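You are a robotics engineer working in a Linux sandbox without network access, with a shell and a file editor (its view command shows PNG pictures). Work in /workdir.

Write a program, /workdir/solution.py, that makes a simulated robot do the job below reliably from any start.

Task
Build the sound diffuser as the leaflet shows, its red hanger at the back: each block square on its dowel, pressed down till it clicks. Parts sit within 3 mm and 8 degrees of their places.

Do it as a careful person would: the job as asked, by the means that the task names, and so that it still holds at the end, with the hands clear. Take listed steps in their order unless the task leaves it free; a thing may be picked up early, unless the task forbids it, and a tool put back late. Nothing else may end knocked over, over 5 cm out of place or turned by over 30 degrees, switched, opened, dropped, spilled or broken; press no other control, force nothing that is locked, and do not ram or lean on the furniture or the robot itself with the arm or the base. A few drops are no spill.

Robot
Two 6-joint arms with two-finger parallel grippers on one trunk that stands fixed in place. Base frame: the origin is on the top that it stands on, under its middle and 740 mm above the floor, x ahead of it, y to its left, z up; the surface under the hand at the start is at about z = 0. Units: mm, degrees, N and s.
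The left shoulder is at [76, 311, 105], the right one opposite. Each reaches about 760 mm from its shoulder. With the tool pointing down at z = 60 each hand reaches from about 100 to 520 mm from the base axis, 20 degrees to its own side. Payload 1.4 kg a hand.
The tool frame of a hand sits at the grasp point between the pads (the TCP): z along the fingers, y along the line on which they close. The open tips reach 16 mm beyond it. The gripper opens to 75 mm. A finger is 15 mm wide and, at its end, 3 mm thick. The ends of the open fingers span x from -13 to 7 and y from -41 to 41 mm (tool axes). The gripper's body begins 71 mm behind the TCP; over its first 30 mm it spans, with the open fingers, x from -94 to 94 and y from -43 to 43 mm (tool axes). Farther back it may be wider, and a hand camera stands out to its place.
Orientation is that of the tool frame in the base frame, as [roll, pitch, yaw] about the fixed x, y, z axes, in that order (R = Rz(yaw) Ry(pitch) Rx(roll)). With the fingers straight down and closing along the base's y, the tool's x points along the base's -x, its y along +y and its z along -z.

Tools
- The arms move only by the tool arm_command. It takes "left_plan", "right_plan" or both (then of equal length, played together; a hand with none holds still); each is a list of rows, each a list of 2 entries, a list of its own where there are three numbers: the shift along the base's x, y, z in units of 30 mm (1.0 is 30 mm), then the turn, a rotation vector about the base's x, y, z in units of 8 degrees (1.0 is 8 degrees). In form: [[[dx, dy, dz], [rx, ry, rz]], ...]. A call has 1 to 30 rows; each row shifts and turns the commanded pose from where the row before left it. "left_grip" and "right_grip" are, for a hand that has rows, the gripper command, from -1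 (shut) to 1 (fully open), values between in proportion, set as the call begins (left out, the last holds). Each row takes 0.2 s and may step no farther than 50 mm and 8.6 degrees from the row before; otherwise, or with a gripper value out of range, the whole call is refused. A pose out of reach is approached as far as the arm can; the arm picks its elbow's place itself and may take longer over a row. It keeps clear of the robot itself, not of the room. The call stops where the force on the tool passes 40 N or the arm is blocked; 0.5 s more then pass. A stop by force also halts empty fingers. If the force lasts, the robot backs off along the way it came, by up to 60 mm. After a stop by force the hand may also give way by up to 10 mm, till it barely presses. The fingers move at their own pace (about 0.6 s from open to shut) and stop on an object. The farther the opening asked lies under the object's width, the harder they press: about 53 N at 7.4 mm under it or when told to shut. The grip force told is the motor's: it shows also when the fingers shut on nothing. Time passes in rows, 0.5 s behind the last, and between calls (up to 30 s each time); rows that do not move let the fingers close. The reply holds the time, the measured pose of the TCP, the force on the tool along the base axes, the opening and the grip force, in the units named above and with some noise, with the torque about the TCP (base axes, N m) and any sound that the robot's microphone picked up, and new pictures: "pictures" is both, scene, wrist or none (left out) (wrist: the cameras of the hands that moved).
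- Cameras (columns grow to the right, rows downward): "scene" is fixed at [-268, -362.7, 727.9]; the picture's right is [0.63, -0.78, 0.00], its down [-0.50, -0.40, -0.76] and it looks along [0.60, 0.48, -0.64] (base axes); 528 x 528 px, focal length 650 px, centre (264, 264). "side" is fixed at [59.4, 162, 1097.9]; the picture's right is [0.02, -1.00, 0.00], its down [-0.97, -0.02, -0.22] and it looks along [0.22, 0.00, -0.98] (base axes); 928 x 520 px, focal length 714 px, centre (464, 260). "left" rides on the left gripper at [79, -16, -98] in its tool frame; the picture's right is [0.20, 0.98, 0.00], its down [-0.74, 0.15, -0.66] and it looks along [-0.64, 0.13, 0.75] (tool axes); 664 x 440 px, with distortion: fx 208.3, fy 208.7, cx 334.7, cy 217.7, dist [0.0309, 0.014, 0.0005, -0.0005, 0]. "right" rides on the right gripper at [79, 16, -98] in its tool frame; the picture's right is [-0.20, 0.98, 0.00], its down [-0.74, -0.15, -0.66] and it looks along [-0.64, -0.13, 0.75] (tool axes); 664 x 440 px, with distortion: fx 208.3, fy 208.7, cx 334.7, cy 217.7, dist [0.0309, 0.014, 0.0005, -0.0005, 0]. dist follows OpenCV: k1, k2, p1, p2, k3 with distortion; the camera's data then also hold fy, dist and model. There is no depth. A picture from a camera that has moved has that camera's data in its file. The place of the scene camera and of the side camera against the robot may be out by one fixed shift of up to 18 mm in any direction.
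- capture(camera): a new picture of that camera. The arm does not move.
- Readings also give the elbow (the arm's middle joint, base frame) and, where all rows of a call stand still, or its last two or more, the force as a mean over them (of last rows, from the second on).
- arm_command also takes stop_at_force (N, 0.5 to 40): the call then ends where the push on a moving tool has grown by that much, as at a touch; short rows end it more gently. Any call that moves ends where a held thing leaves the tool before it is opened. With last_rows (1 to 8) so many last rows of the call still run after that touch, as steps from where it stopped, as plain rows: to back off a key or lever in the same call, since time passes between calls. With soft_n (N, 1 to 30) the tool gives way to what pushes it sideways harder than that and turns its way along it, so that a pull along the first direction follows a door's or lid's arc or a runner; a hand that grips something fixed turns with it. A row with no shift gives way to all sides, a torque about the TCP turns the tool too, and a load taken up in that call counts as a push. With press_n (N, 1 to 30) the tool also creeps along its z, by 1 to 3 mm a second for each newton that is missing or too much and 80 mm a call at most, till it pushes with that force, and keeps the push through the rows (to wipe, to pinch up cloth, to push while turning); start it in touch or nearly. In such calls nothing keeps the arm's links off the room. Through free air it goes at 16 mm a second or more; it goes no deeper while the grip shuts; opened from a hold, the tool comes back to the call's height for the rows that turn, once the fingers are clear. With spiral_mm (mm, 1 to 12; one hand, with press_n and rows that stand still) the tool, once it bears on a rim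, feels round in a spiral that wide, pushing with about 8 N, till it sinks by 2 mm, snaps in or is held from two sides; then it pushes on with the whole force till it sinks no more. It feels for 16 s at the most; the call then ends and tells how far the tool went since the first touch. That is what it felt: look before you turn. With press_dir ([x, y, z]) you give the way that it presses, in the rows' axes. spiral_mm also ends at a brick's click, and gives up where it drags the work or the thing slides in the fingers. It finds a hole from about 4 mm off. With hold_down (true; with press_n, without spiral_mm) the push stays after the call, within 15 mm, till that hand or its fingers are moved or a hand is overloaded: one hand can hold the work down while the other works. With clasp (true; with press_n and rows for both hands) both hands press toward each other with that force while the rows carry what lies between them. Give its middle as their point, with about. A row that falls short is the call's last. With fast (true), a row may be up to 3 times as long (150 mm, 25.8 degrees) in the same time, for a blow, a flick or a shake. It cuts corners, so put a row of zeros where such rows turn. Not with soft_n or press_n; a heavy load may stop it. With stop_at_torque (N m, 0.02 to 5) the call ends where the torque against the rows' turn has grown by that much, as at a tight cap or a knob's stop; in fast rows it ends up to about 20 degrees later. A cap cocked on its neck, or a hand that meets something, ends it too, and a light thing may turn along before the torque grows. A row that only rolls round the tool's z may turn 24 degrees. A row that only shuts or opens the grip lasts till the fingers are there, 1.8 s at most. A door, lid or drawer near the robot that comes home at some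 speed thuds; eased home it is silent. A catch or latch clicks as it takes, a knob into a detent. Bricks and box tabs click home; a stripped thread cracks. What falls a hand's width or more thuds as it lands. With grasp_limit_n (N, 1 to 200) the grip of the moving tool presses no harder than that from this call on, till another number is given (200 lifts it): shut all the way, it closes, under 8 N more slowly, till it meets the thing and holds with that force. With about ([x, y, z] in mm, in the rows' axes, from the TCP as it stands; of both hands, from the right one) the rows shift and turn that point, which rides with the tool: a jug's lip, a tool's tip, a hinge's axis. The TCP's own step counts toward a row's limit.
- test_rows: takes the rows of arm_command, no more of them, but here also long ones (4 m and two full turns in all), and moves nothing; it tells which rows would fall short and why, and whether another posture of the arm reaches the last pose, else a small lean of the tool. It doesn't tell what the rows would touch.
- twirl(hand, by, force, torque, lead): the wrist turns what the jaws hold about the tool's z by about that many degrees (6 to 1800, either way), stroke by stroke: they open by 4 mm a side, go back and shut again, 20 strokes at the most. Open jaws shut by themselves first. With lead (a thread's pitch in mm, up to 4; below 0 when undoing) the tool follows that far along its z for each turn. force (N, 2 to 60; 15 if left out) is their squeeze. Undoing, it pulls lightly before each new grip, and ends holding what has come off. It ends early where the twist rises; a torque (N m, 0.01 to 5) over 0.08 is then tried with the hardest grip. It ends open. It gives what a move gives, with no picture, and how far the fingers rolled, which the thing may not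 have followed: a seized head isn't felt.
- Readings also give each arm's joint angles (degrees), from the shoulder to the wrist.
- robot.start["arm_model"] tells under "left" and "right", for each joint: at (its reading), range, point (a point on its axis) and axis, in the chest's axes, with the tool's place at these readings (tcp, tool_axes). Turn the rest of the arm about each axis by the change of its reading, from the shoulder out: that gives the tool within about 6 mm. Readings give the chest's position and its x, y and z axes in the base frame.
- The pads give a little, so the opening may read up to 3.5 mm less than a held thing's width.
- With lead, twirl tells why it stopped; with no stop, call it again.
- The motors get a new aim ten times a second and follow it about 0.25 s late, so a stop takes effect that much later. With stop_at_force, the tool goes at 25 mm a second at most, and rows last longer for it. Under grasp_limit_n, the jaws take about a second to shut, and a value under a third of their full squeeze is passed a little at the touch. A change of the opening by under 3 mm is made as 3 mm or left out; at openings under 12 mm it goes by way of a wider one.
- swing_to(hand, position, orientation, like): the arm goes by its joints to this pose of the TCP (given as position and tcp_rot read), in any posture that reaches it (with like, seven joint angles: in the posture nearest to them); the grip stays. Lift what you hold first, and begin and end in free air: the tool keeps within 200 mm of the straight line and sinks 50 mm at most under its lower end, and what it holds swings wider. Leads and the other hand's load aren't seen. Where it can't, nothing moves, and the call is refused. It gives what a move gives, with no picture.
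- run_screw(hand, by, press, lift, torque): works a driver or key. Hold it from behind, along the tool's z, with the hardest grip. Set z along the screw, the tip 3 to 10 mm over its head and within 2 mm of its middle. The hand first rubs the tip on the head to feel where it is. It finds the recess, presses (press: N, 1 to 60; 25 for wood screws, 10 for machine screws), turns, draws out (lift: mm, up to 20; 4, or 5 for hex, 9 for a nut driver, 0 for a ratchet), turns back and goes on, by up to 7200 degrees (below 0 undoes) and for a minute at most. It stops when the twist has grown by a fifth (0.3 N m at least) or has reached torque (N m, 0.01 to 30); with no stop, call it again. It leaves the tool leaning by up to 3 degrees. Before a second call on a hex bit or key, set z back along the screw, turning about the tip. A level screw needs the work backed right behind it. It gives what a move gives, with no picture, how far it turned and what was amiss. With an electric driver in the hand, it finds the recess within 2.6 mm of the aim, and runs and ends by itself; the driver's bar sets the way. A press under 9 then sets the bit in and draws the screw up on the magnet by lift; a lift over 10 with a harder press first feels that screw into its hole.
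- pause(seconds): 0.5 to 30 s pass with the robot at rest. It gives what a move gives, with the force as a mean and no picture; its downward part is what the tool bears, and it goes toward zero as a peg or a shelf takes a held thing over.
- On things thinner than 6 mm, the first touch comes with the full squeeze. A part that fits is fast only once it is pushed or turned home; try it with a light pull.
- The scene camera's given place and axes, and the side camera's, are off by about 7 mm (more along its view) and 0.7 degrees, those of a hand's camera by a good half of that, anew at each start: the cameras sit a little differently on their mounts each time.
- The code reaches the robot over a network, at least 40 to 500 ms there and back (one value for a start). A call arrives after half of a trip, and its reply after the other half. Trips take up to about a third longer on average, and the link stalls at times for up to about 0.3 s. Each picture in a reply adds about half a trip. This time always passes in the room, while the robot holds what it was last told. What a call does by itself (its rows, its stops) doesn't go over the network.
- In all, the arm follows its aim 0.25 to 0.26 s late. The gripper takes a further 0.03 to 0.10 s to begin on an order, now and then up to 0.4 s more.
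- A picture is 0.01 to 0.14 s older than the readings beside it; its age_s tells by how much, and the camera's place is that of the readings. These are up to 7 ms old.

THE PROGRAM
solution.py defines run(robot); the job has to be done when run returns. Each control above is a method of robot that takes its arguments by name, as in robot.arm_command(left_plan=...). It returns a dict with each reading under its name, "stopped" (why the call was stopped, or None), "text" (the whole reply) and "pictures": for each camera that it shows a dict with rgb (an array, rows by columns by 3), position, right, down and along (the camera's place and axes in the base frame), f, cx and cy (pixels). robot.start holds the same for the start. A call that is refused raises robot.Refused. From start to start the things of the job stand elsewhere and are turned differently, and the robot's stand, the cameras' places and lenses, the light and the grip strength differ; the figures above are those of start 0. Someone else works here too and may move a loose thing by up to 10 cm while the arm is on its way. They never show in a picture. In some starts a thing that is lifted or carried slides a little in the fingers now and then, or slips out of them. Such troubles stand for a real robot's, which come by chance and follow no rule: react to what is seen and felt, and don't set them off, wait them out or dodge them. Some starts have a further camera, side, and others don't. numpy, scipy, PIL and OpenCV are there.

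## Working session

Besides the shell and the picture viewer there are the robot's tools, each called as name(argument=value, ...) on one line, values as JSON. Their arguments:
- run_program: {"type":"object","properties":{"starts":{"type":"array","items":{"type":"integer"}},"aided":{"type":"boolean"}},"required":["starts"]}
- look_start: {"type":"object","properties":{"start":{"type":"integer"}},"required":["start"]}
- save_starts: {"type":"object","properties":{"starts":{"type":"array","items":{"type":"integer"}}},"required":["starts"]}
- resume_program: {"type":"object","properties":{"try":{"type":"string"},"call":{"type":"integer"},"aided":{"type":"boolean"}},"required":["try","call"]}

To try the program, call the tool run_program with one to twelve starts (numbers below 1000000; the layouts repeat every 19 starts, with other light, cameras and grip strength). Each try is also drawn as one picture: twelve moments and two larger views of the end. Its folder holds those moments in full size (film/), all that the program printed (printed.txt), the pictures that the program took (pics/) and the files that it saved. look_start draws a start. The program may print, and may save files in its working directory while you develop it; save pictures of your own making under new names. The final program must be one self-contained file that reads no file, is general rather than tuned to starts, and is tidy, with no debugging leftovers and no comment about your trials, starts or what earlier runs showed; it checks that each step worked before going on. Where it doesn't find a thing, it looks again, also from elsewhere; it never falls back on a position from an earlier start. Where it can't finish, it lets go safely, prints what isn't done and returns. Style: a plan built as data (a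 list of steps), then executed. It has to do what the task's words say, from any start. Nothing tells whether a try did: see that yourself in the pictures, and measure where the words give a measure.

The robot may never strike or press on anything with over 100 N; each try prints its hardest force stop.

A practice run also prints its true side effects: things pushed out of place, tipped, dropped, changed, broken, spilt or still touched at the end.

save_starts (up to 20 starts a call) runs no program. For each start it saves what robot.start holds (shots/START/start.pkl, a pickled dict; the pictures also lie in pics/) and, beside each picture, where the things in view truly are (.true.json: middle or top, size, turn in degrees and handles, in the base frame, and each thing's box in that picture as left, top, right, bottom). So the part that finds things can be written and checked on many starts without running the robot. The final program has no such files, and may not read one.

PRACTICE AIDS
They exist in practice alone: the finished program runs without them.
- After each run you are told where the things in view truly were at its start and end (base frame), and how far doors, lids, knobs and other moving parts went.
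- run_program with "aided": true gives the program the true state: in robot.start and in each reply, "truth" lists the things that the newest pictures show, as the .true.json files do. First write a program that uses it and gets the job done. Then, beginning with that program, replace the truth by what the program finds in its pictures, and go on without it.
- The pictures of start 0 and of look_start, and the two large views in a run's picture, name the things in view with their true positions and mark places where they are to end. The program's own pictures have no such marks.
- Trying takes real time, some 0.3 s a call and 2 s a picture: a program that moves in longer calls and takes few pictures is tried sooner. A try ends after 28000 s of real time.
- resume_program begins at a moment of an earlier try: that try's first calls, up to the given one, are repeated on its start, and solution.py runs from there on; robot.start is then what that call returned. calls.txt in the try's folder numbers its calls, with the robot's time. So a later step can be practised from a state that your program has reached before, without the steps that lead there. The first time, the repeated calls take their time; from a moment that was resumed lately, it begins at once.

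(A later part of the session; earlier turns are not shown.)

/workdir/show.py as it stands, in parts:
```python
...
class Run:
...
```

run_program(starts=[0,18,4,7], aided=true)

```text
start 0: the program ran to its end; ended at 1029 s after 453 calls; force stops 0; side effects: none; picture: runs/013_start0/film.png
truly, at the start (base frame, mm): diffuser panel middle [294.0, 184.0, 14.0], turned -90.0 degrees; brown diffuser block middle [439.0, 539.0, 51.0], turned -88.0 degrees; brown diffuser block middle [450.0, -12.0, 51.0], turned -82.0 degrees; brown diffuser block middle [439.0, 465.0, 51.0], turned -86.0 degrees; brown diffuser block middle [453.0, -86.0, 51.0], turned -92.0 degrees; brown diffuser block middle [439.0, 391.0, 51.0], turned -93.0 degrees; blue diffuser block middle [428.0, -252.0, 20.0], turned 0.0 degrees; blue diffuser block middle [391.0, 628.0, 20.0], turned -3.0 degrees; blue diffuser block middle [376.0, -15.0, 41.0], turned -83.0 degrees; blue diffuser block middle [365.0, 465.0, 41.0], turned -86.0 degrees; orange diffuser block middle [379.0, -89.0, 31.0], turned -88.0 degrees; orange diffuser block middle [375.0, 397.0, 26.0], turned 7.0 degrees; orange diffuser block middle [382.0, -163.0, 31.0], turned -91.0 degrees; orange diffuser block middle [278.0, 620.0, 20.0], turned 133.0 degrees; cream diffuser block middle [302.0, -18.0, 21.0], turned -89.0 degrees; cream diffuser block middle [291.0, 465.0, 21.0], turned -90.0 degrees
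truly, at the end (base frame, mm): diffuser panel middle [293.0, 183.0, 14.0], turned -90.0 degrees; brown diffuser block middle [439.0, 539.0, 51.0], turned -88.0 degrees; brown diffuser block middle [450.0, -12.0, 51.0], turned -82.0 degrees; brown diffuser block middle [439.0, 465.0, 51.0], turned -86.0 degrees; brown diffuser block middle [453.0, -86.0, 51.0], turned -92.0 degrees; brown diffuser block middle [439.0, 391.0, 51.0], turned -93.0 degrees; blue diffuser block middle [428.0, -252.0, 20.0], turned 0.0 degrees; blue diffuser block middle [391.0, 628.0, 20.0], turned -3.0 degrees; blue diffuser block middle [376.0, -15.0, 41.0], turned -83.0 degrees; blue diffuser block middle [365.0, 465.0, 41.0], turned -86.0 degrees; orange diffuser block middle [237.0, 162.0, 39.0], turned 0.0 degrees; orange diffuser block middle [321.0, 162.0, 39.0], turned 0.0 degrees; orange diffuser block middle [237.0, 78.0, 39.0], turned -89.0 degrees; orange diffuser block middle [163.0, 420.0, 20.0], turned 158.0 degrees; cream diffuser block middle [279.0, 204.0, 29.0], turned -90.0 degrees; cream diffuser block middle [237.0, 246.0, 29.0], turned -90.0 degrees
set_blocks: the cream block doesn't rest as it seemed to
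set_blocks: something is in the way on the table
set_blocks: the fingers met something on their way down
set_blocks: the fingers met something on their way down
set_blocks: the fingers met something on their way down
set_blocks: the fingers met something on their way down
set_blocks: the fingers met something on their way down
set_blocks: the fingers met something on their way down
set_blocks: the fingers met something on their way down
set_blocks: the fingers met something on their way down
set_blocks: the fingers met something on their way down
Not done: setting the orange blocks; setting the blue blocks; setting the brown blocks; looking the work over
calls 453 cpu 81 seated 8 home 8 heading -90.6

start 18: the program ran to its end; ended at 1787 s after 943 calls; force stops 2, the hardest at 47 N; side effects: none; picture: runs/013_start18/film.png
truly, at the start (base frame, mm): diffuser panel middle [310.0, 180.0, 14.0], turned -30.0 degrees; brown diffuser block middle [439.0, 539.0, 51.0], turned -88.0 degrees; brown diffuser block middle [439.0, -31.0, 51.0], turned -84.0 degrees; brown diffuser block middle [439.0, 465.0, 51.0], turned -86.0 degrees; brown diffuser block middle [439.0, -105.0, 51.0], turned -94.0 degrees; brown diffuser block middle [439.0, 391.0, 51.0], turned -93.0 degrees; blue diffuser block middle [458.0, -253.0, 20.0], turned 2.0 degrees; blue diffuser block middle [379.0, 614.0, 20.0], turned -5.0 degrees; blue diffuser block middle [365.0, -31.0, 41.0], turned -86.0 degrees; blue diffuser block middle [365.0, 465.0, 41.0], turned -86.0 degrees; orange diffuser block middle [365.0, -105.0, 31.0], turned -90.0 degrees; orange diffuser block middle [365.0, 391.0, 31.0], turned -93.0 degrees; orange diffuser block middle [344.0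, -268.0, 20.0], turned -77.0 degrees; orange diffuser block middle [272.0, 617.0, 20.0], turned -119.0 degrees; cream diffuser block middle [309.0, -37.0, 21.0], turned -9.0 degrees; cream diffuser block middle [291.0, 465.0, 21.0], turned -90.0 degrees
truly, at the end (base frame, mm): diffuser panel middle [319.0, 171.0, 14.0], turned -90.0 degrees; brown diffuser block middle [305.0, 235.0, 59.0], turned -91.0 degrees; brown diffuser block middle [304.0, 67.0, 59.0], turned -1.0 degrees; brown diffuser block middle [263.0, 277.0, 59.0], turned -90.0 degrees; brown diffuser block middle [262.0, 109.0, 59.0], turned -91.0 degrees; brown diffuser block middle [401.0, 191.0, 32.0], turned 0.0 degrees; blue diffuser block middle [304.0, 151.0, 49.0], turned 180.0 degrees; blue diffuser block middle [263.0, 193.0, 49.0], turned -91.0 degrees; blue diffuser block middle [346.0, 108.0, 49.0], turned -179.0 degrees; blue diffuser block middle [347.0, 276.0, 49.0], turned -90.0 degrees; orange diffuser block middle [262.0, 67.0, 39.0], turned 0.0 degrees; orange diffuser block middle [262.0, 151.0, 39.0], turned -91.0 degrees; orange diffuser block middle [346.0, 150.0, 39.0], turned 0.0 degrees; orange diffuser block middle [305.0, 276.0, 39.0], turned 180.0 degrees; cream diffuser block middle [305.0, 193.0, 29.0], turned -1.0 degrees; cream diffuser block middle [263.0, 235.0, 29.0], turned -91.0 degrees
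No click was heard from the brown block at (0, 2), even under the full push.
The cream block doesn't show at (1, 2).
The diffuser is built.
calls 943 cpu 65 seated 18 home 18 heading -90.1

start 4: the program ran to its end; ended at 1252 s after 734 calls; force stops 0; side effects: none; picture: runs/013_start4/film.png
truly, at the start (base frame, mm): diffuser panel middle [270.0, 113.0, 14.0], turned -172.0 degrees; brown diffuser block middle [464.0, 523.0, 22.0], turned -180.0 degrees; brown diffuser block middle [454.0, -124.0, 51.0], turned -87.0 degrees; brown diffuser block middle [439.0, 365.0, 51.0], turned -86.0 degrees; brown diffuser block middle [451.0, -198.0, 51.0], turned -96.0 degrees; brown diffuser block middle [439.0, 291.0, 51.0], turned -93.0 degrees; blue diffuser block middle [444.0, -259.0, 26.0], turned -105.0 degrees; blue diffuser block middle [320.0, 529.0, 20.0], turned -175.0 degrees; blue diffuser block middle [380.0, -122.0, 41.0], turned -88.0 degrees; blue diffuser block middle [365.0, 365.0, 41.0], turned -86.0 degrees; orange diffuser block middle [377.0, -195.0, 31.0], turned -93.0 degrees; orange diffuser block middle [365.0, 291.0, 31.0], turned -93.0 degrees; orange diffuser block middle [354.0, -356.0, 20.0], turned -130.0 degrees; orange diffuser block middle [291.0, 439.0, 31.0], turned -93.0 degrees; cream diffuser block middle [306.0, -119.0, 21.0], turned -93.0 degrees; cream diffuser block middle [291.0, 365.0, 21.0], turned -90.0 degrees
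truly, at the end (base frame, mm): diffuser panel middle [286.0, 81.0, 14.0], turned -91.0 degrees; brown diffuser block middle [273.0, 144.0, 59.0], turned -92.0 degrees; brown diffuser block middle [314.0, 101.0, 59.0], turned -1.0 degrees; brown diffuser block middle [232.0, 187.0, 59.0], turned -91.0 degrees; brown diffuser block middle [270.0, -24.0, 59.0], turned -91.0 degrees; brown diffuser block middle [229.0, 19.0, 59.0], turned 179.0 degrees; blue diffuser block middle [313.0, 17.0, 49.0], turned -1.0 degrees; blue diffuser block middle [272.0, 60.0, 49.0], turned -91.0 degrees; blue diffuser block middle [230.0, 103.0, 49.0], turned 0.0 degrees; blue diffuser block middle [316.0, 185.0, 49.0], turned -91.0 degrees; orange diffuser block middle [229.0, -23.0, 39.0], turned 0.0 degrees; orange diffuser block middle [230.0, 61.0, 39.0], turned -91.0 degrees; orange diffuser block middle [314.0, 59.0, 39.0], turned 179.0 degrees; orange diffuser block middle [274.0, 186.0, 39.0], turned -91.0 degrees; cream diffuser block middle [272.0, 102.0, 29.0], turned 0.0 degrees; cream diffuser block middle [231.0, 145.0, 29.0], turned -91.0 degrees
The diffuser is built.
calls 734 cpu 56 seated 18 home 18 heading -90.6

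start 7: the program crashed; ended at 203 s after 95 calls; force stops 0; side effects: none; picture: runs/013_start7/film.png
truly, at the start (base frame, mm): diffuser panel middle [288.0, 189.0, 14.0], turned 30.0 degrees; brown diffuser block middle [439.0, 539.0, 51.0], turned -88.0 degrees; brown diffuser block middle [439.0, -31.0, 51.0], turned -84.0 degrees; brown diffuser block middle [437.0, 462.0, 26.0], turned -89.0 degrees; brown diffuser block middle [439.0, -105.0, 51.0], turned -94.0 degrees; brown diffuser block middle [439.0, 391.0, 51.0], turned -93.0 degrees; blue diffuser block middle [410.0, -174.0, 26.0], turned 13.0 degrees; blue diffuser block middle [390.0, 628.0, 20.0], turned -174.0 degrees; blue diffuser block middle [348.0, -27.0, 26.0], turned 163.0 degrees; blue diffuser block middle [369.0, 483.0, 26.0], turned -5.0 degrees; orange diffuser block middle [365.0, -105.0, 31.0], turned -90.0 degrees; orange diffuser block middle [365.0, 391.0, 31.0], turned -93.0 degrees; orange diffuser block middle [284.0, -251.0, 20.0], turned -169.0 degrees; orange diffuser block middle [304.0, 624.0, 20.0], turned 15.0 degrees; cream diffuser block middle [291.0, -31.0, 21.0], turned -91.0 degrees; cream diffuser block middle [291.0, 465.0, 21.0], turned -90.0 degrees
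truly, at the end (base frame, mm): diffuser panel middle [284.0, 174.0, 14.0], turned -91.0 degrees; brown diffuser block middle [439.0, 539.0, 51.0], turned -88.0 degrees; brown diffuser block middle [439.0, -31.0, 51.0], turned -84.0 degrees; brown diffuser block middle [437.0, 462.0, 26.0], turned -89.0 degrees; brown diffuser block middle [439.0, -105.0, 51.0], turned -94.0 degrees; brown diffuser block middle [439.0, 391.0, 51.0], turned -93.0 degrees; blue diffuser block middle [410.0, -174.0, 26.0], turned 12.0 degrees; blue diffuser block middle [390.0, 628.0, 20.0], turned -174.0 degrees; blue diffuser block middle [348.0, -27.0, 26.0], turned 166.0 degrees; blue diffuser block middle [369.0, 483.0, 26.0], turned -5.0 degrees; orange diffuser block middle [365.0, -105.0, 31.0], turned -90.0 degrees; orange diffuser block middle [365.0, 391.0, 31.0], turned -93.0 degrees; orange diffuser block middle [284.0, -251.0, 20.0], turned -169.0 degrees; orange diffuser block middle [304.0, 624.0, 20.0], turned 15.0 degrees; cream diffuser block middle [291.0, -31.0, 21.0], turned -91.0 degrees; cream diffuser block middle [291.0, 465.0, 21.0], turned -90.0 degrees
set_blocks: the cream block doesn't rest as it seemed to
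calls 95 cpu 20 seated 1 home 1 heading -90.1
Traceback (most recent call last):
  File "solution.py", line 1978, in run
    try:_run(_robot)
        ~~~~^^^^^^^^
  File "solution.py", line 1912, in run
    if not builder.carry_out(step, *args):
           ~~~~~~~~~~~~~~~~~^^^^^^^^^^^^^
  File "solution.py", line 1888, in carry_out
    self.regain()
    ~~~~~~~~~~~^^
  File "solution.py", line 1939, in g
    try:r=f(self,*a,**k)
          ~^^^^^^^^^^^^^
  File "solution.py", line 1591, in regain
    self.search([thing.last], (0, -60, 60, -100, 100, 30), 2)
    ~~~~~~~~~~~^^^^^^^^^^^^^^^^^^^^^^^^^^^^^^^^^^^^^^^^^^^^^^
  File "solution.py", line 1939, in g
    try:r=f(self,*a,**k)
          ~^^^^^^^^^^^^^
  File "solution.py", line 1578, in search
    views += filter(None, [self.look_at(np.r_[target[:2], 10], yaw + np.array((-15, 0, 15)))])
                           ~~~~~~~~~~~~^^^^^^^^^^^^^^^^^^^^^^^^^^^^^^^^^^^^^^^^^^^^^^^^^^^^^
  File "solution.py", line 1560, in look_at
    self.travel(self.use(hand), ik(hand, tool))
    ~~~~~~~~~~~^^^^^^^^^^^^^^^^^^^^^^^^^^^^^^^^
  File "solution.py", line 1495, in travel
    stops = route(self.room, arm.hand, arm.joints, goal, self.shape(arm.hand, width or 0), margin)
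  File "solution.py", line 1406, in route
    + [clearance([legs[0][-1], *across, legs[1][-1]]) - margin])
       ~~~~~~~~~^^^^^^^^^^^^^^^^^^^^^^^^^^^^^^^^^^^^^
  File "solution.py", line 1397, in clearance
    return room.clearance(fk(hand, densify(np.array(stops), 2.5)), shape, walls=15).min()
                                   ~~~~~~~^^^^^^^^^^^^^^^^^^^^^^
  File "solution.py", line 1007, in densify
    return np.vstack([stops[:1]] + [np.linspace(a, b, 2 + int(abs(b - a).max() / step))[1:]
                                                          ~~~^^^^^^^^^^^^^^^^^^^^^^^^^
ValueError: cannot convert float NaN to integer
```

View /workdir/runs/013_start4/film.png

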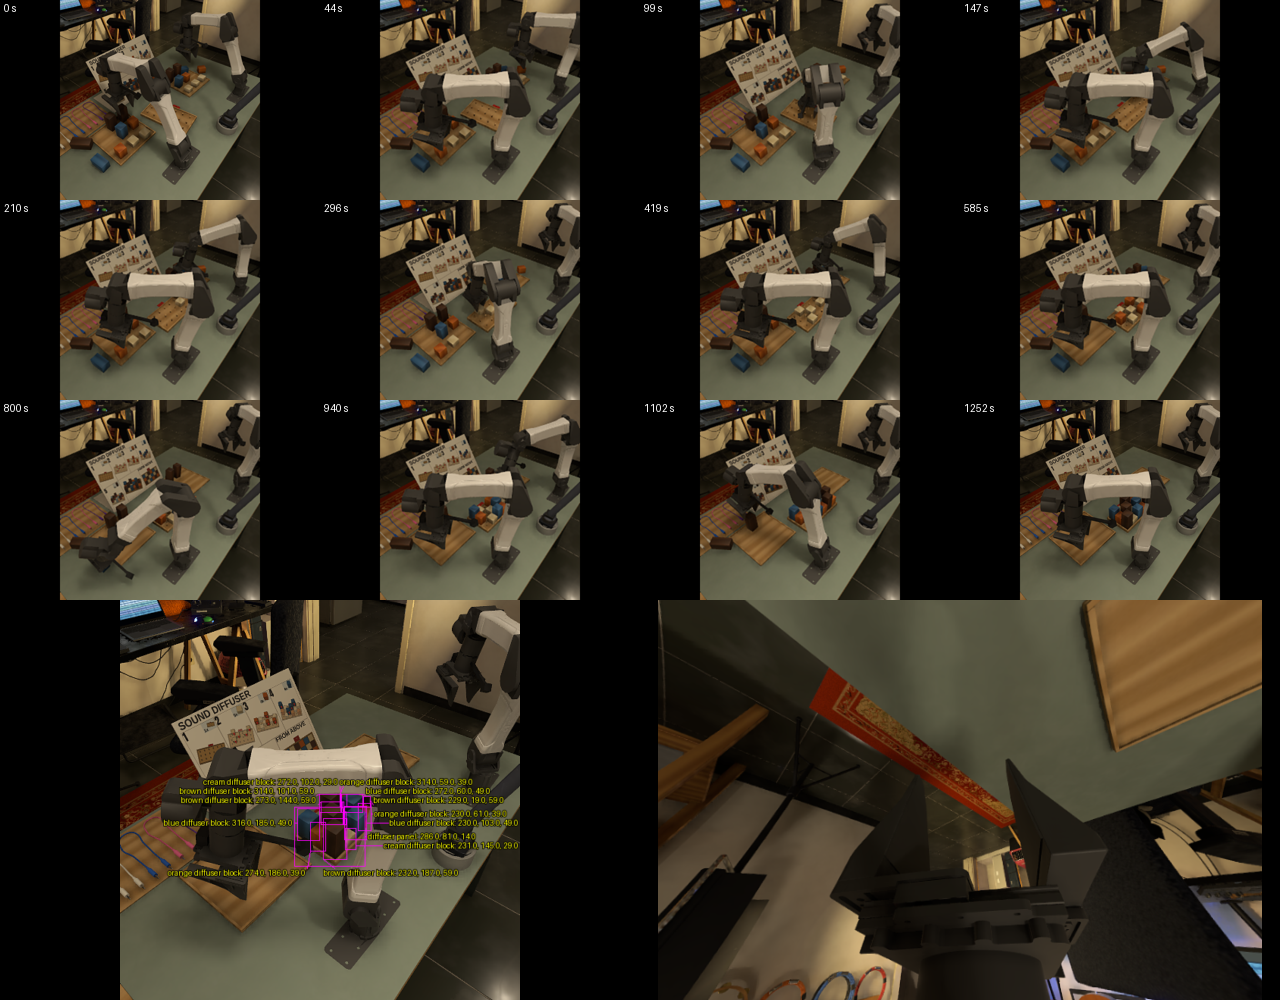

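```bash
cd /workdir && cat > brief.sh <<'EOF'
#!/bin/bash
# short trace: actions and troubles only
grep -v -E "^\[[0-9]+\]       cmd|\] lower|     look .*\] $" $1/trace.txt | sed -E 's/ +/ /g; s/T\[/[/' | cut -c1-${2:-170}
EOF
chmod +x brief.sh; ./brief.sh runs/013_start4
```

```text
[36] find <16>
[49] pick cream#1|[ 292.7 -266.2 20.9]s6.0 right [ 292.7 -266.8 36.9]t9y92
[52] look right wood:31/0.77[ 0.4 -0. -0.1 0. 0. 0.1] cream:44/0.91[ 0.2 0.7 0.2 0.1 0. -0.1] blue:20/0.45[0.4 0.4 0. 0. 0. 0. ] GONE blue#9|[ 372.6 -119.3 41.2]s6.0
[57] insert cream#1(hand)[ 0.8 0. 16.2]s6.0 (0 5)
[59] look right wood:93/0.92[-0.3 -0.1 0. -0. 0. -0.1] cream:25/1.00[ 1.9 -0.1 -1.3 -0. 0.9 0. ] blue:28/0.04[-0. -0.1 -0. 0. 0. 0. ] GONE blue#9|[ 372.6 -119.4 41.2]s6.0
[61] look right wood:94/0.94[-0.3 0. 0. -0. 0. -0.1] cream:25/0.96[ 0.4 -0. -0.7 -0. 0.2 -0. ] blue:25/0.36[ 0. -0. -0. 0. 0. 0.] GONE blue#9|[ 372.6 -119.4 41.1]s6.0
[74] pick cream#5|[ 295.6 -191.2 21. ]s6.0 right [ 294.7 -191.1 37.1]t10y-1
[81] insert cream#5(hand)[ 1.6 0. 14.9]s6.0 (1 4)
[104] pick cream#8|[ 297.9 -116.9 21.2]s6.0 right [ 297.1 -116.9 37.2]t10y-2
[112] insert cream#8(hand)[ 1.8 0. 17.6]s6.0 (1 2)
[127] pick cream#10|[268.9 299.4 21.6]s6.0 left [268.2 299.4 37.6]t10y1
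[130] look left wood:74/0.81[ 0.8 0.8 -0. -0. 0. -0. ] cream:44/0.93[ 0.3 0.1 -0. 0. 0. -0.1] blue:24/0.50[ 0. 0.1 0. 0. -0. 0. ] GONE blue#14|[354.3 368.7 41.2]s6.0
[136] insert cream#10(hand)[ 1.7 0. 16.4]s6.0 (0 1)
[140] look left wood:119/0.85[ 0. -0.1 0. -0. 0. 0. ] cream:25/0.96[-0.1 0. 0.2 0. 0.1 0. ] cream:33/0.48[ 0. 0. -0. 0. -0. 0.] GONE cream#13|[279.5 368.1 21.3]s6.0
[150] !! lower -> False
[154] look left wood:120/0.76[ 0. -0.1 0. -0. 0. -0. ] cream:25/1.00[-0.1 0. 0. -0. -0.1 0. ] cream:32/0.41[ 0.1 0. -0. 0. -0. 0. ] GONE cream#13|[279.6 368.2 21.3]s6.0
[161] !! lower -> False
[165] look left wood:120/0.83[ 0. -0.1 0. -0. 0. 0. ] cream:25/0.96[ 0. -0. -0.1 -0. 0.1 0. ] cream:33/0.48[ 0. 0. -0. 0. -0. -0.] GONE cream#13|[279.6 368.2 21.3]s6.0
[178] pick cream#13|[279.6 368.2 21.3]s6.0 left [278. 368.2 37.2]t15y0
[185] insert cream#13(hand)[ 4. 0. 15.8]s6.0 (2 1)
[206] pick orange#15_[ 348.1 -357.3 19.9]s2.2 right [ 340.3 -366.5 30.1]t-39y-130
[214] put_down orange#15(hand)[ 3.8 0. 15. ]s2.2 [108. 124. 25.]t-180y-158
[223] pick orange#6|[ 369.2 -195.3 30.8]s6.0 right [ 368.4 -195.2 56.8]t10y-2
[231] insert orange#6(hand)[ 3.9 0. 26. ]s6.0 (2 5)
[252] pick orange#15|[108.7 126.2 25. ]s2.2 right [109.4 124.7 39.9]t15y114
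[261] insert orange#15(hand)[ 5.8 0. 15.6]s4.1 (0 3)
[276] pick orange#17|[354.4 293.6 31.3]s6.0 left [353.6 293.4 57.3]t10y-2
[284] insert orange#17(hand)[ 3.9 0. 25.9]s6.0 (2 3)
[306] pick orange#3|[278.9 442.4 31.8]s6.0 left [277.3 442.4 46.7]t15y-3
[313] insert orange#3(hand)[ 2.7 0. 15. ]s6.0 (1 0)
[330] pick blue#4_[ 437.6 -259.6 24.5]s6.0 right [ 426. -277.5 35.2]t45y58
[340] put_down blue#4(hand)[-9.3 0. 22.1]s6.0 [ 144. -128. 35.]t-180y-158
[348] pick blue#4|[ 142.7 -125.2 35. ]s6.0 right [ 140.4 -126.2 59.7]t20y22
[355] insert blue#4(hand)[ 5.6 0. 23.8]s6.0 (0 4)
[386] pick blue#9|[ 371.5 -120.9 40.6]s6.0 right [ 368.9 -120.8 65.3]t20y3
[394] insert blue#9(hand)[ 7.4 0. 24.2]s6.0 (2 2)
[426] pick blue#14|[354.1 368.3 41.2]s6.0 left [351.5 368.2 66. ]t20y4
[434] insert blue#14(hand)[ 6.3 0. 23.3]s6.0 (0 0)
[455] pick blue#0_[307.7 533.4 19.9]s2.4 left [287.2 531.7 31.5]t40y5
[463] put_down blue#0(hand)[-6.8 0. 22. ]s2.5 [ 168. -128. 35.]t-180y180
[472] pick blue#0|[ 169.6 -127.9 35. ]s2.5 left [ 169.6 -125.4 65.7]t20y-90
[479] insert blue#0(hand)[ 6.7 0. 28.6]s2.1 (1 3)
[492] !! lower -> False
[514] pick brown#11|[ 443.5 -197.9 49.6]s6.0 right [ 443.2 -201.1 84.1]t25y84
[523] insert brown#11(hand)[12.7 0. 34.3]s6.0 (1 5)
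[559] pick brown#16|[ 445.7 -123.6 50. ]s6.0 right [ 441.6 -123.6 84.2]t30y4
[568] insert brown#16(hand)[ 8.6 0. 29.8]s6.0 (0 2)
[599] pick brown#7|[429.1 294.2 50.7]s6.0 left [424.9 294.3 84.8]t30y-3
[607] insert brown#7(hand)[14.4 0. 31.6]s6.0 (2 4)
[645] pick brown#12|[428.8 368.8 50.7]s6.0 left [426.3 368.6 73.5]t20y4
[653] insert brown#12(hand)[ 3.7 0. 21.7]s6.0 (2 0)
[675] pick brown#2_[453.1 528.4 21.3]s6.0 left [428.5 510.5 32.2]t37y38
[683] put_down brown#2(hand)[-16.3 0. 27.2]s6.0 [108. 112. 45.]t-180y-113
[693] pick brown#2|[109.6 110.9 45. ]s6.0 left [110.9 114. 85.5]t25y-113
[700] insert brown#2(hand)[13.8 0. 38.6]s6.0 (1 1)
```

```bash
cd /workdir && tail -n 14 runs/013_start7/trace.txt | cut -c1-250; echo; ./brief.sh runs/013_start0 200 | grep -v "GONE" | sed -n 1,62p
```

```text
[82]       cmd thread  foot[-1.   1.7 19.1] lean[ 0.8 -0.2] yaw-0.3 F [1.4 2.7 0.9] w 39.2  
[83]       cmd thread  foot[-1.5 -0.3 19.3] lean[ 0.8 -0.1] yaw-0.0 F [ 1.6  1.5 -0.2] w 39.2  
[84]       cmd thread  foot[-0.3  1.7 19.1] lean[ 0.7 -0.2] yaw-0.4 F [ 1.1  1.6 -0.4] w 39.2  
[85]       cmd thread  foot[ 0.2  1.3 18.2] lean[ 0.6 -0.1] yaw-0.3 F [-0.9  0.   0.4] w 39.2  
[86]       cmd sink  foot[-1.5 -0.3  2.7] lean[ 0.9 -0.3] yaw-0.1 F [ 0.5  0.6 -0.2] w 39.2  
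[87]       cmd press  foot[-0.5 -0.1 -2.8] lean[ 0.5 -0.2] yaw-0.1 F [ 1.2  2.4 13.6] w 39.2 snap 
[88]       cmd relax  foot[-1.8 -0.1 -0.3] lean[ 1.  -0.3] yaw-0.1 F [2.2 1.8 1.9] w 39.2  
[89]       cmd grip  foot[ 0.1 -2.2 -4.5] lean[ 0.5 -0.1] yaw0.1 F [0.6 1.  1.1] w 58.4  
[90] pick cream#1|[295.4 -98.5  21.2]s6.0 left T[295.2 -96.9  37.1]t15y-88
[93]     look left  wood:0/0.00[ 0.1  0.3  0.  -0.   0.  -0. ] cream:44/0.34[-0.1  0.2 -0.  -0.1  0.  -0. ] 
[93]   !! pick the cream block doesn't rest as it seemed to
[93] recover
[95] regain
[95] search ([295.3 -98.4   0. ]) (0 -60 60 -100 100 30) 2

[36] find <16>
[36] pick cream#1|[ 274. -253.6 15. ]s6.0 right [ 273.3 -253.4 31. ]t10y-3
[43] insert cream#1(hand)[ 1.5 0. 15.4]s6.0 (0 5)
[62] pick cream#10|[ 316.1 -113.2 21.3]s6.0 right [ 314.4 -113.3 37.3]t15y4
[70] insert cream#10(hand)[ 2.8 0. 16.2]s6.0 (1 4)
[94] pick cream#13|[298.6 -20.1 21.5]s6.0 left [297.9 -20.1 37.5]t10y1
[102] insert cream#13(hand)[ 2.2 0. 16.8]s6.0 (1 2)
[117] pick cream#8|[293.4 390.3 21.5]s6.0 left [292.6 390.2 37.5]t10y6
[119] !! pick the cream block doesn't rest as it seemed to
[119] recover
[121] regain
[121] search ([293.5 390.4 0. ]) (0 -60 60 -100 100 30) 2
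[125] find ( )
[125] pick cream#8|[293.4 390.5 21.3]s4.1 left [292.6 390.5 37.3]t10y6
[132] insert cream#8(hand)[ 2.4 0. 14.9]s6.0 (0 1)
[151] pick cream#5|[294.3 465.4 21.3]s6.0 left [292.6 465.3 37.2]t15y-1
[158] insert cream#5(hand)[ 3.2 0. 16.7]s6.0 (2 1)
[174] pick orange#6|[ 377. -167. 31.3]s6.0 right [ 376.9 -169.4 46.1]t20y88
[182] insert orange#6(hand)[ 2.1 0. 14.9]s6.0 (2 5)
[198] pick orange#17|[375.3 -92.3 31.2]s6.0 right [371.9 -92.3 45.6]t25y1
[206] insert orange#17(hand)[ 2.5 0. 14.8]s6.0 (2 3)
[227] pick orange#15_[378.3 396.2 26.2]s6.0 left [361.3 391.7 36.5]t46y14
[236] put_down orange#15(hand)[-5.6 0. 20.2]s6.0 [ 180. -164. 20.]t90y113
[244] pick orange#15_[ 180.7 -167.1 20. ]s6.0 right [ 185.3 -178.4 30.1]t-40y-68
[253] put_down orange#15(hand)[ 2.6 0. 15.5]s6.0 [156. -20. 25.]t-180y-158
[262] pick orange#15|[154.5 -18. 25. ]s6.0 left [153.8 -16.5 39.9]t15y-67
[271] insert orange#15(hand)[ 3.3 0. 15.1]s6.0 (0 3)
[288] pick orange#3_[282.6 624.1 19.5]s4.0 left [279.9 626.9 33.6]t-1y-47
[295] put_down orange#3(hand)[-3.4 0. 15.8]s4.0 [120. 136. 20.]t90y-0
[300] !! put_down something is in the way on the table
[300] recover
[302] put_down orange#3(hand)[-4.5 0.1 11.9]s6.0 [168. 424. 20.]t90y-23
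[310] pick orange#3_[165.8 423.1 20. ]s6.0 left [154.6 427.8 30.1]t-40y158
[316] !! pick the fingers met something on their way down
[316] recover
[318] regain
[318] search ([164.8 421.1 0. ]) (0 -60 60 -100 100 30) 2
[324] find ( )
[326] pick orange#3_[164.9 421.8 22.1]s2.6 left [153.9 426.5 32.5]t-39y157
[332] !! pick the fingers met something on their way down
[332] recover
[334] regain
[334] search ([164.2 421.7 0. ]) (0 -60 60 -100 100 30) 2
[340] find ( )
[342] pick orange#3_[165.7 421.4 20.7]s2.4 left [154.4 426.1 30.7]t-40y158
[348] !! pick the fingers met something on their way down
[348] recover
[350] regain
[350] search ([164.9 421.4 0. ]) (0 -60 60 -100 100 30) 2
[356] find ( )
[358] pick orange#3_[164.9 421.8 22.2]s2.7 left [153.9 426.7 32.5]t-39y158
[364] !! pick the fingers met something on their way down
[364] recover
[366] regain
[366] search ([164.1 421.4 0. ]) (0 -60 60 -100 100 30) 2
[372] find ( )
[374] pick orange#3_[164.9 422.3 22.3]s2.4 left [153.9 426.9 32.7]t-38y157
[380] !! pick the fingers met something on their way down
[380] recover
[382] regain
[382] search ([164.3 422.1 0. ]) (0 -60 60 -100 100 30) 2
[388] find ( )
```

```bash
cd /workdir && ./brief.sh runs/013_start18 140 | grep -v GONE | tail -n 42; grep -n "stopped\|thud" runs/013_start18/trace.txt | cut -c1-300
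```

```text
[238] insert orange#15(hand)[ 4.5 0. 16.8]s6.0 (0 3)
[256] pick orange#3|[371.3 396.8 31.3]s6.0 left [370.3 396.5 57.3]t10y-2
[263] insert orange#3(hand)[ 3.6 0. 26.1]s6.0 (2 3)
[281] pick orange#17_[275.2 623.8 19.3]s6.0 left [260.8 614. 29.9]t45y34
[288] put_down orange#17(hand)[-3.8 0. 20. ]s6.0 [ 120. -104. 25.]t-180y-158
[296] pick orange#17|[ 119. -105.3 25. ]s6.0 left [ 120.4 -104.7 39.9]t15y-157
[305] insert orange#17(hand)[ 3.1 0. 18.2]s6.0 (1 0)
[335] pick blue#9_[ 471.1 -249.5 19.2]s6.0 right [ 474.2 -249.3 33.2]t5y2
[344] put_down blue#9(hand)[ 5.4 0. 14.3]s6.0 [ 96. -92. 20.]t90y-158
[352] pick blue#9_[ 95.4 -94.3 20. ]s6.0 left [115.2 -85.8 30.9]t-35y23
[362] put_down blue#9(hand)[10.4 0. 24.3]s6.0 [192. -20. 35.]t-180y-135
[370] pick blue#14|[399.5 -44.3 41.5]s6.0 left [395.1 -44.3 71.6]t30y6
[379] insert blue#14(hand)[10. 0. 28.3]s6.0 (0 4)
[402] pick blue#9|[191. -23.1 35. ]s6.0 left [188. -20.2 59.1]t30y-44
[411] insert blue#9(hand)[11.6 0. 23.9]s6.0 (1 3)
[432] pick blue#4|[371.1 470.7 41.2]s6.0 left [368.2 470.5 65.9]t21y4
[439] insert blue#4(hand)[ 7. 0. 24.8]s6.0 (0 0)
[469] pick blue#0_[384.4 622.2 18.9]s6.0 left [367.8 623.8 32.7]t15y-5
[478] put_down blue#0(hand)[-12.7 0. 18.6]s6.0 [ 168. -176. 20.]t90y113
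[487] pick blue#0_[ 168. -175.2 20. ]s6.0 right [ 176.3 -195.1 30.9]t-35y-67
[496] put_down blue#0(hand)[11.5 0. 20.5]s6.0 [156. 52. 35.]t-180y-158
[504] pick blue#0|[156.4 54.3 35. ]s6.0 left [154.8 58.1 59.2]t30y-67
[514] insert blue#0(hand)[ 8.9 0. 23. ]s5.1 (2 2)
[535] pick brown#11|[ 450.1 -101.1 50.7]s6.0 right [ 449.6 -105.1 84.9]t30y87
[544] insert brown#11(hand)[13.9 0. 30.8]s6.0 (2 4)
[573] pick brown#12|[448.7 -27.3 51. ]s6.0 right [443.6 -27.7 84.8]t35y8
[582] insert brown#12(hand)[16.8 0. 33.6]s6.0 (1 5)
[623] pick brown#7|[445.7 397.1 51. ]s6.0 left [445.2 393.7 85.5]t25y87
[632] insert brown#7(hand)[11.4 0. 32.3]s6.0 (0 2)
[654] !! lower -> False
[678] !! lower -> False
[710] !! lower -> False
[735] !! lower -> False
[758] !! lower -> False
[780] !! lower -> False
[806] !! lower -> False
[833] !! lower -> False
[860] press_home brown#7
[872] pick brown#16|[445.7 471.7 50.8]s6.0 left [442.8 471.3 85.5]t21y5
[880] insert brown#16(hand)[ 8.3 0. 33.4]s6.0 (2 0)
[897] pick brown#2|[445.7 546.5 50.6]s6.0 left [442. 546.2 91. ]t26y3
[905] insert brown#2(hand)[16. 0. 37.3]s6.0 (1 1)
128:[220]       cmd press  foot[-0.3  1.6  2.2] lean[-0.3 -0.4] yaw0.6 F [-2.1  0.5  3. ] w 39.0  stopped in row 3 (left hand): the force on the tool passed its limit at 41 N (the readings are from after the stop); the commanded pose is now the mea
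653:[870]       cmd press  F [-0.4  0.5  1. ] w 0.0  stopped in row 3 (left hand): the force on the tool passed its limit at 47 N (the readings are from after the stop); the commanded pose is now the mea
```

```bash
cd /workdir && export OMP_NUM_THREADS=1 && awk -F'[][]' '$2>=632 && $2<=680' runs/013_start18/trace.txt | sed -E 's/ +/ /g' | cut -c1-150; awk -F'[][]' '$2>=833 && $2<=871' runs/013_start18/trace.txt | sed -E 's/ +/ /g' | cut -c1-150 | tail -n 22;  python3 show.py runs/013_start18 1.5 634 636 657 657r
```

```text
[632] insert brown#7(hand)[11.4 0. 32.3]s6.0 (0 2)
[634] look left wood:181/0.89[ 0.5 1. 0. 0. 0. -0.2] brown:42/0.90[-1.6 0.2 2.1 -0.4 -4.4 0.3] 
[635] cmd settle foot[-0.7 -2.4 77.9] lean[0.4 0.9] yaw0.0 F [-1.8 -0.1 -0.7] w 39.4 
[636] cmd settle foot[ 0.1 -0.2 81.5] lean[-0.2 -0.4] yaw-0.1 F [ 0.7 -0.7 0.7] w 39.4 
[637] look left wood:196/0.84[ 0.3 0. 0. -0. 0. 0. ] brown:42/0.88[-0.3 0. 0.4 -0.2 0.4 0. ] 
[637] lower left brown#7(hand)[ 9.5 0.2 34.8]s5.8 (0 2) (0 0)
[638] cmd sink foot[-1.6 -1.1 75. ] lean[-0.1 0. ] yaw-0.1 F [ 1.1 -1.4 -0.5] w 39.4 
[639] cmd thread foot[-1.8 -1. 75. ] lean[-0.1 0. ] yaw-0.1 F [ 1.1 -0.1 -0.1] w 39.4 
[640] cmd thread foot[-1.9 -1. 75. ] lean[-0.1 0. ] yaw-0.1 F [ 1.4 -1.3 -0.5] w 39.4 
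[641] cmd thread foot[-1.9 -1. 75. ] lean[-0.1 0. ] yaw-0.1 F [0.8 0.3 0. ] w 39.4 
[642] cmd thread foot[-0.6 1.7 75.3] lean[-0.4 -0.4] yaw-0.0 F [ 1.6 -1.2 -0.1] w 39.4 
[643] cmd thread foot[-2. -1.2 74.9] lean[-0.2 0.1] yaw-0.0 F [ 1.5 -0.8 0.1] w 39.4 
[644] cmd thread foot[-1.9 -0.8 74.9] lean[-0.2 -0. ] yaw0.1 F [ 1. -0.3 -0.7] w 39.4 
[645] cmd thread foot[-1.9 -0.8 74.9] lean[-0.2 -0. ] yaw0.1 F [ 0.4 -0.1 -0.9] w 39.4 
[646] cmd thread foot[-0.4 2.8 65.7] lean[0.2 1.1] yaw0.0 F [ 0.4 -0.7 -0.2] w 39.4 
[647] cmd sink foot[-0.8 1.5 55.2] lean[-0.2 -0.3] yaw-0.0 F [ 1.1 -0.9 0. ] w 39.4 
[648] cmd thread foot[-0.6 1. 55.1] lean[-0.2 -0.3] yaw0.1 F [ 0.5 -0.9 0.9] w 39.4 
[649] cmd thread foot[-1.6 -1.6 44.6] lean[0.7 1.9] yaw0.1 F [-0.3 -0.1 0.5] w 39.4 
[650] cmd sink foot[-0.8 3.3 36.3] lean[ 0. -0.3] yaw0.2 F [ 1. -1.4 0.2] w 39.4 
[651] cmd thread foot[-0.1 2.9 36.1] lean[ 0. -0.3] yaw0.1 F [ 1.3 0.1 -0.5] w 39.4 
[652] cmd thread foot[ 0.3 2.7 36.1] lean[ 0. -0.3] yaw-0.0 F [1.1 0.3 0.1] w 39.4 
[653] cmd thread foot[-0.7 0.1 24.9] lean[0.6 1.5] yaw-0.0 F [ 0.4 -0.4 3.6] w 39.4 
[654] cmd sink foot[-0.5 0.7 25.8] lean[-0.2 -0.7] yaw-0.0 F [1.5 0. 5. ] w 39.4 
[654] !! lower -> False
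[655] cmd relax foot[-1.2 0.8 26.2] lean[-0.2 -0.7] yaw0.1 F [ 0.9 0.1 -0.9] w 39.4 
[656] cmd insert foot[ 0.3 1.1 83.1] lean[-0.2 -0.3] yaw0.2 F [-1.1 1.3 -1.4] w 39.4 
[657] cmd settle foot[ 0.4 1.1 78.5] lean[-0.1 -0.1] yaw0.2 F [ 0.5 0.5 -0.1] w 39.4 
[658] look left wood:193/0.88[ 0. -0.2 0. -0. 0. 0. ] brown:42/0.95[ 0. 0. 0.5 -0. -0.5 -0.1] 
[658] lower left brown#7(hand)[ 9.5 0.3 35.3]s6.0 (0 2) (0 0)
[659] cmd sink foot[ 0.4 1.1 74.8] lean[-0.1 -0. ] yaw-0.3 F [ 0.6 -0.2 -0.4] w 39.4 
[660] cmd thread foot[-1.9 -0.6 74.1] lean[0.1 0.4] yaw-0.1 F [0. 0. 0.1] w 39.4 
[661] cmd thread foot[-1.8 -0.5 74. ] lean[0.1 0.4] yaw-0.1 F [-0.6 -0.2 -0.4] w 39.4 
[662] cmd thread foot[-1.5 0.6 73. ] lean[0. 0.3] yaw-0.0 F [1. 0.6 0.1] w 39.4 
[663] cmd thread foot[-1.7 0.1 64. ] lean[0.5 1.9] yaw-0.0 F [-0.2 -1.7 0.1] w 39.4 
[664] cmd sink foot[-0.4 0.8 56. ] lean[-0.2 -0.2] yaw0.0 F [ 2.1 -0.3 -0.7] w 39.4 
[665] cmd thread foot[-1.1 -1.1 43.7] lean[0.6 1.7] yaw0.2 F [-0.7 -0.2 0.2] w 39.4 
[666] cmd sink foot[-0.4 2.1 36.2] lean[-0.1 -0.2] yaw0.0 F [ 0.2 -0.5 0.1] w 39.4 
[667] cmd thread foot[-0.3 2. 36.1] lean[-0.1 -0.2] yaw0.0 F [ 2. -0.5 -1.3] w 39.4 
[668] cmd thread foot[-0.9 -0.1 24.5] lean[0.8 1.9] yaw0.1 F [-0.3 1.1 3.8] w 39.4 
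[669] cmd sink foot[-0.4 0.4 25.5] lean[-0.2 -0.6] yaw0.0 F [ 0.9 -0.1 4.7] w 39.4 
[670] cmd thread foot[-0.7 0.3 25. ] lean[ 0. -0.5] yaw-0.1 F [-1.1 -0.2 8.5] w 39.4 
[671] cmd thread foot[-0.4 1.2 24.1] lean[ 0.3 -0.6] yaw-0.3 F [-1.9 0.5 10.9] w 39.4 
[672] cmd thread foot[-0.6 6.5 22.1] lean[ 0.7 -0.9] yaw-0.3 F [-1. 1.1 10.6] w 39.4 
[673] cmd thread foot[-0.9 8.6 20.9] lean[ 1. -0.8] yaw-0.6 F [ 0.7 1.7 12. ] w 39.4 
[674] cmd thread foot[-0.5 8.6 20.8] lean[ 1.4 -1. ] yaw-0.8 F [ 0.8 1.4 11.1] w 39.4 
[675] cmd thread foot[-0.1 9. 21. ] lean[ 1.6 -1.1] yaw-1.1 F [ 2.3 2. 11.4] w 39.4 
[676] cmd thread foot[-0. 8.7 21.2] lean[ 2.2 -1.2] yaw-1.4 F [ 1.2 2. 10.5] w 39.4 
[677] cmd thread foot[ 0.1 14.3 17.3] lean[ 2.8 -1.2] yaw-1.4 F [ 2.1 2.5 15.3] w 39.4 
[678] cmd sink foot[-0.8 19. 17.5] lean[ 0.5 -4.3] yaw0.0 F [ 2.3 0.3 11.3] w 39.4 
[678] !! lower -> False
[679] cmd relax foot[-0.5 19.3 18. ] lean[ 0.8 -4.1] yaw-0.2 F [-0.5 1.6 1. ] w 39.4 
[680] cmd insert foot[ -4.7 -17.1 71.9] lean[1.6 4.5] yaw-0.2 F [-2. 1.3 -1.9] w 39.4 
[844] cmd thread foot[ 0.1 2.6 33.3] lean[-0.2 -0.1] yaw0.2 F [ 2.2 -1.5 -0.5] w 39.4 
[845] cmd thread foot[-0.9 0.8 21. ] lean[0.7 2.1] yaw0.3 F [ 0.7 -0.1 0.1] w 39.4 
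[846] cmd sink foot[ 1.1 2.8 20.6] lean[ 0.4 -0.9] yaw0.3 F [ 2. -0.9 0.6] w 39.4 
[847] cmd thread foot[ 1.9 1.9 21. ] lean[ 0.7 -1.1] yaw0.1 F [ 2.5 -0.5 0.9] w 39.4 
[848] cmd thread foot[ 1.7 1.7 20.6] lean[ 0.9 -1. ] yaw0.1 F [-0.6 1.7 6.1] w 39.4 
[849] cmd thread foot[ 1.8 1.8 20.6] lean[ 1.1 -1.1] yaw0.0 F [1.6 1.9 4.5] w 39.4 
[850] cmd thread foot[ 2.1 1.8 20.4] lean[ 1.3 -1.2] yaw-0.1 F [1.2 2.1 5.2] w 39.4 
[851] cmd thread foot[ 2. 1.8 20.5] lean[ 1.6 -1.3] yaw-0.1 F [1.9 2.8 3.3] w 39.4 
[852] cmd thread foot[ 1.9 1.9 20.5] lean[ 1.8 -1.4] yaw-0.2 F [2.1 3.4 5.5] w 39.4 
[853] cmd thread foot[ 1.9 1.8 20.5] lean[ 1.9 -1.4] yaw-0.2 F [1.5 2.7 3.8] w 39.4 
[854] cmd thread foot[ 1.6 3.7 18. ] lean[ 2.6 -1. ] yaw-0.2 F [1.2 4.5 9.4] w 39.4 
[855] cmd sink foot[ 0.4 16.3 3.8] lean[ 0.9 -2.6] yaw0.2 F [ 1. -0.5 9.2] w 39.4 
[856] cmd press foot[-0.3 16.8 -3.6] lean[ 1.8 -2.1] yaw0.2 F [ 3. 0.7 10.5] w 39.4 
[857] cmd press foot[ -2.3 18.9 -19.8] lean[ 2.8 -1.2] yaw0.4 F [7.3 0.5 9.9] w 39.4 
[858] cmd relax foot[ -1. 23.1 -18.1] lean[ 2.6 -2.1] yaw0.6 F [ 0.9 0.1 -0.8] w 39.4 
[859] cmd grip foot[ -3.5 15.6 -19.7] lean[ 3.2 -0.6] yaw0.5 F [-0.2 0.9 -0.7] w 64.4 
[860] press_home brown#7
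[862] look left wood:246/0.75[-0. 0.5 0. -0. -0. 0. ] 
[867] cmd press F [-0.1 0.1 25.5] w 0.0 
[868] cmd press F [ 0.1 0.7 32.8] w 0.0 
[869] cmd press F [-1.7 1. 38.1] w 0.0 
[870] cmd press F [-0.4 0.5 1. ] w 0.0 stopped in row 3 (left hand): the force on the tool passed its limit at 47 N (the readings are from after the sTraceback (most recent call last):
  File "/workdir/show.py", line 19, in <module>
    i=int(a.rstrip('cr'));w=R.world(i) if i>=min(R.states) else R.world(min(R.states));v=R.view(i,w)
                                                                                         ~~~~~~^^^^^
  File "/workdir/show.py", line 13, in view
    n,k,r=s.calls[i];h=k['camera'];first=next(x[2]['pictures'][h] for x in s.calls[1:] if x[0]=='capture' and x[1]['camera']==h)
                       ~^^^^^^^^^^
KeyError: 'camera'
```

```bash
cd /workdir && export OMP_NUM_THREADS=1 && python3 show.py runs/013_start18 1.5 634 637 658 658r && python3 - <<'EOF'
from show import *
R=Run('runs/013_start18')
for i in (626,631,634,637,646,653,654,658):
    T=R.calls[i][2].get('truth',[])
    print(i,[(t['name'][:5],t.get('middle') or t.get('top'),t.get('turn'),t.get('size')) for t in T if 'brown' in t['name'] or 'panel' in t['name']][:7])
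print(T[1])
EOF
```

```text
626 [('diffu', None, None, [266.0, 168.0, 28.0]), ('brown', None, None, [40.0, 40.0, 90.0]), ('brown', None, None, [40.0, 40.0, 90.0]), ('brown', None, None, [40.0, 40.0, 90.0]), ('brown', None, None, [40.0, 40.0, 90.0]), ('brown', None, None, [40.0, 40.0, 90.0])]
631 [('diffu', None, None, [266.0, 168.0, 28.0]), ('brown', None, None, [40.0, 40.0, 90.0]), ('brown', None, None, [40.0, 40.0, 90.0]), ('brown', None, None, [40.0, 40.0, 90.0]), ('brown', None, None, [40.0, 40.0, 90.0]), ('brown', None, None, [40.0, 40.0, 90.0])]
634 [('diffu', None, None, [266.0, 168.0, 28.0]), ('brown', None, None, [40.0, 40.0, 90.0]), ('brown', None, None, [40.0, 40.0, 90.0]), ('brown', None, None, [40.0, 40.0, 90.0]), ('brown', None, None, [40.0, 40.0, 90.0]), ('brown', None, None, [40.0, 40.0, 90.0])]
637 [('diffu', None, None, [266.0, 168.0, 28.0]), ('brown', None, None, [40.0, 40.0, 90.0]), ('brown', None, None, [40.0, 40.0, 90.0]), ('brown', None, None, [40.0, 40.0, 90.0]), ('brown', None, None, [40.0, 40.0, 90.0]), ('brown', None, None, [40.0, 40.0, 90.0])]
646 [('diffu', None, None, [266.0, 168.0, 28.0]), ('brown', None, None, [40.0, 40.0, 90.0]), ('brown', None, None, [40.0, 40.0, 90.0]), ('brown', None, None, [40.0, 40.0, 90.0]), ('brown', None, None, [40.0, 40.0, 90.0]), ('brown', None, None, [40.0, 40.0, 90.0])]
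653 [('diffu', None, None, [266.0, 168.0, 28.0]), ('brown', None, None, [40.0, 40.0, 90.0]), ('brown', None, None, [40.0, 40.0, 90.0]), ('brown', None, None, [40.0, 40.0, 90.0]), ('brown', None, None, [40.0, 40.0, 90.0]), ('brown', None, None, [40.0, 40.0, 90.0])]
654 [('diffu', None, None, [266.0, 168.0, 28.0]), ('brown', None, None, [40.0, 40.0, 90.0]), ('brown', None, None, [40.0, 40.0, 90.0]), ('brown', None, None, [40.0, 40.0, 90.0]), ('brown', None, None, [40.0, 40.0, 90.0]), ('brown', None, None, [40.0, 40.0, 90.0])]
658 [('diffu', None, None, [266.0, 168.0, 28.0]), ('brown', None, None, [40.0, 40.0, 90.0]), ('brown', None, None, [40.0, 40.0, 90.0]), ('brown', None, None, [40.0, 40.0, 90.0]), ('brown', None, None, [40.0, 40.0, 90.0]), ('brown', None, None, [40.0, 40.0, 90.0])]
{'name': 'brown diffuser block', 'centre': [439.0, 539.0, 51.0], 'size': [40.0, 40.0, 90.0], 'yaw': -88.0, 'tilt': 0, 'foot_top_z': [6.0, 96.0]}
```

```bash
cd /workdir && export OMP_NUM_THREADS=1 && python3 - <<'EOF'
from show import *
R=Run('runs/013_start18')
for i in (626,631,634,637,646,653,654,658):
    T=R.calls[i][2].get('truth',[])
    print(i,[(t['name'][:5],t['centre'],t['yaw'],t['tilt'],t.get('foot_top_z')) for t in T if ('brown' in t['name'] and 100<t['centre'][1]<420 ) or 'panel' in t['name']][:7])
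EOF
```

```text
626 [('diffu', [319.0, 171.0, 14.0], -91.0, 0, [0.0, 28.0]), ('brown', [262.0, 109.0, 59.0], -91.0, 0, [14.0, 104.0]), ('brown', [439.0, 391.0, 51.0], -93.0, 0, [6.0, 96.0])]
631 [('diffu', [319.0, 171.0, 14.0], -91.0, 0, [0.0, 28.0]), ('brown', [262.0, 109.0, 59.0], -91.0, 0, [14.0, 104.0]), ('brown', [439.0, 391.0, 51.0], -93.0, 0, [6.0, 96.0])]
634 [('diffu', [319.0, 171.0, 14.0], -91.0, 0, [0.0, 28.0]), ('brown', [262.0, 109.0, 59.0], -91.0, 0, [14.0, 104.0]), ('brown', [345.0, 193.0, 157.0], -180.0, 0, [112.0, 202.0])]
637 [('diffu', [319.0, 171.0, 14.0], -91.0, 0, [0.0, 28.0]), ('brown', [262.0, 109.0, 59.0], -91.0, 0, [14.0, 104.0]), ('brown', [345.0, 191.0, 143.0], 179.0, 4, [97.0, 190.0])]
646 [('diffu', [319.0, 171.0, 14.0], -91.0, 0, [0.0, 28.0]), ('brown', [262.0, 109.0, 59.0], -91.0, 0, [14.0, 104.0]), ('brown', [349.0, 192.0, 128.0], 180.0, 5, [82.0, 175.0])]
653 [('diffu', [319.0, 171.0, 14.0], -91.0, 0, [0.0, 28.0]), ('brown', [262.0, 109.0, 59.0], -91.0, 0, [14.0, 104.0]), ('brown', [347.0, 193.0, 87.0], 180.0, 5, [41.0, 134.0])]
654 [('diffu', [319.0, 171.0, 14.0], -91.0, 0, [0.0, 28.0]), ('brown', [262.0, 109.0, 59.0], -91.0, 0, [14.0, 104.0]), ('brown', [346.0, 194.0, 88.0], 180.0, 3, [42.0, 134.0])]
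658 [('diffu', [319.0, 171.0, 14.0], -91.0, 0, [0.0, 28.0]), ('brown', [262.0, 109.0, 59.0], -91.0, 0, [14.0, 104.0]), ('brown', [347.0, 193.0, 141.0], -180.0, 4, [95.0, 187.0])]
```

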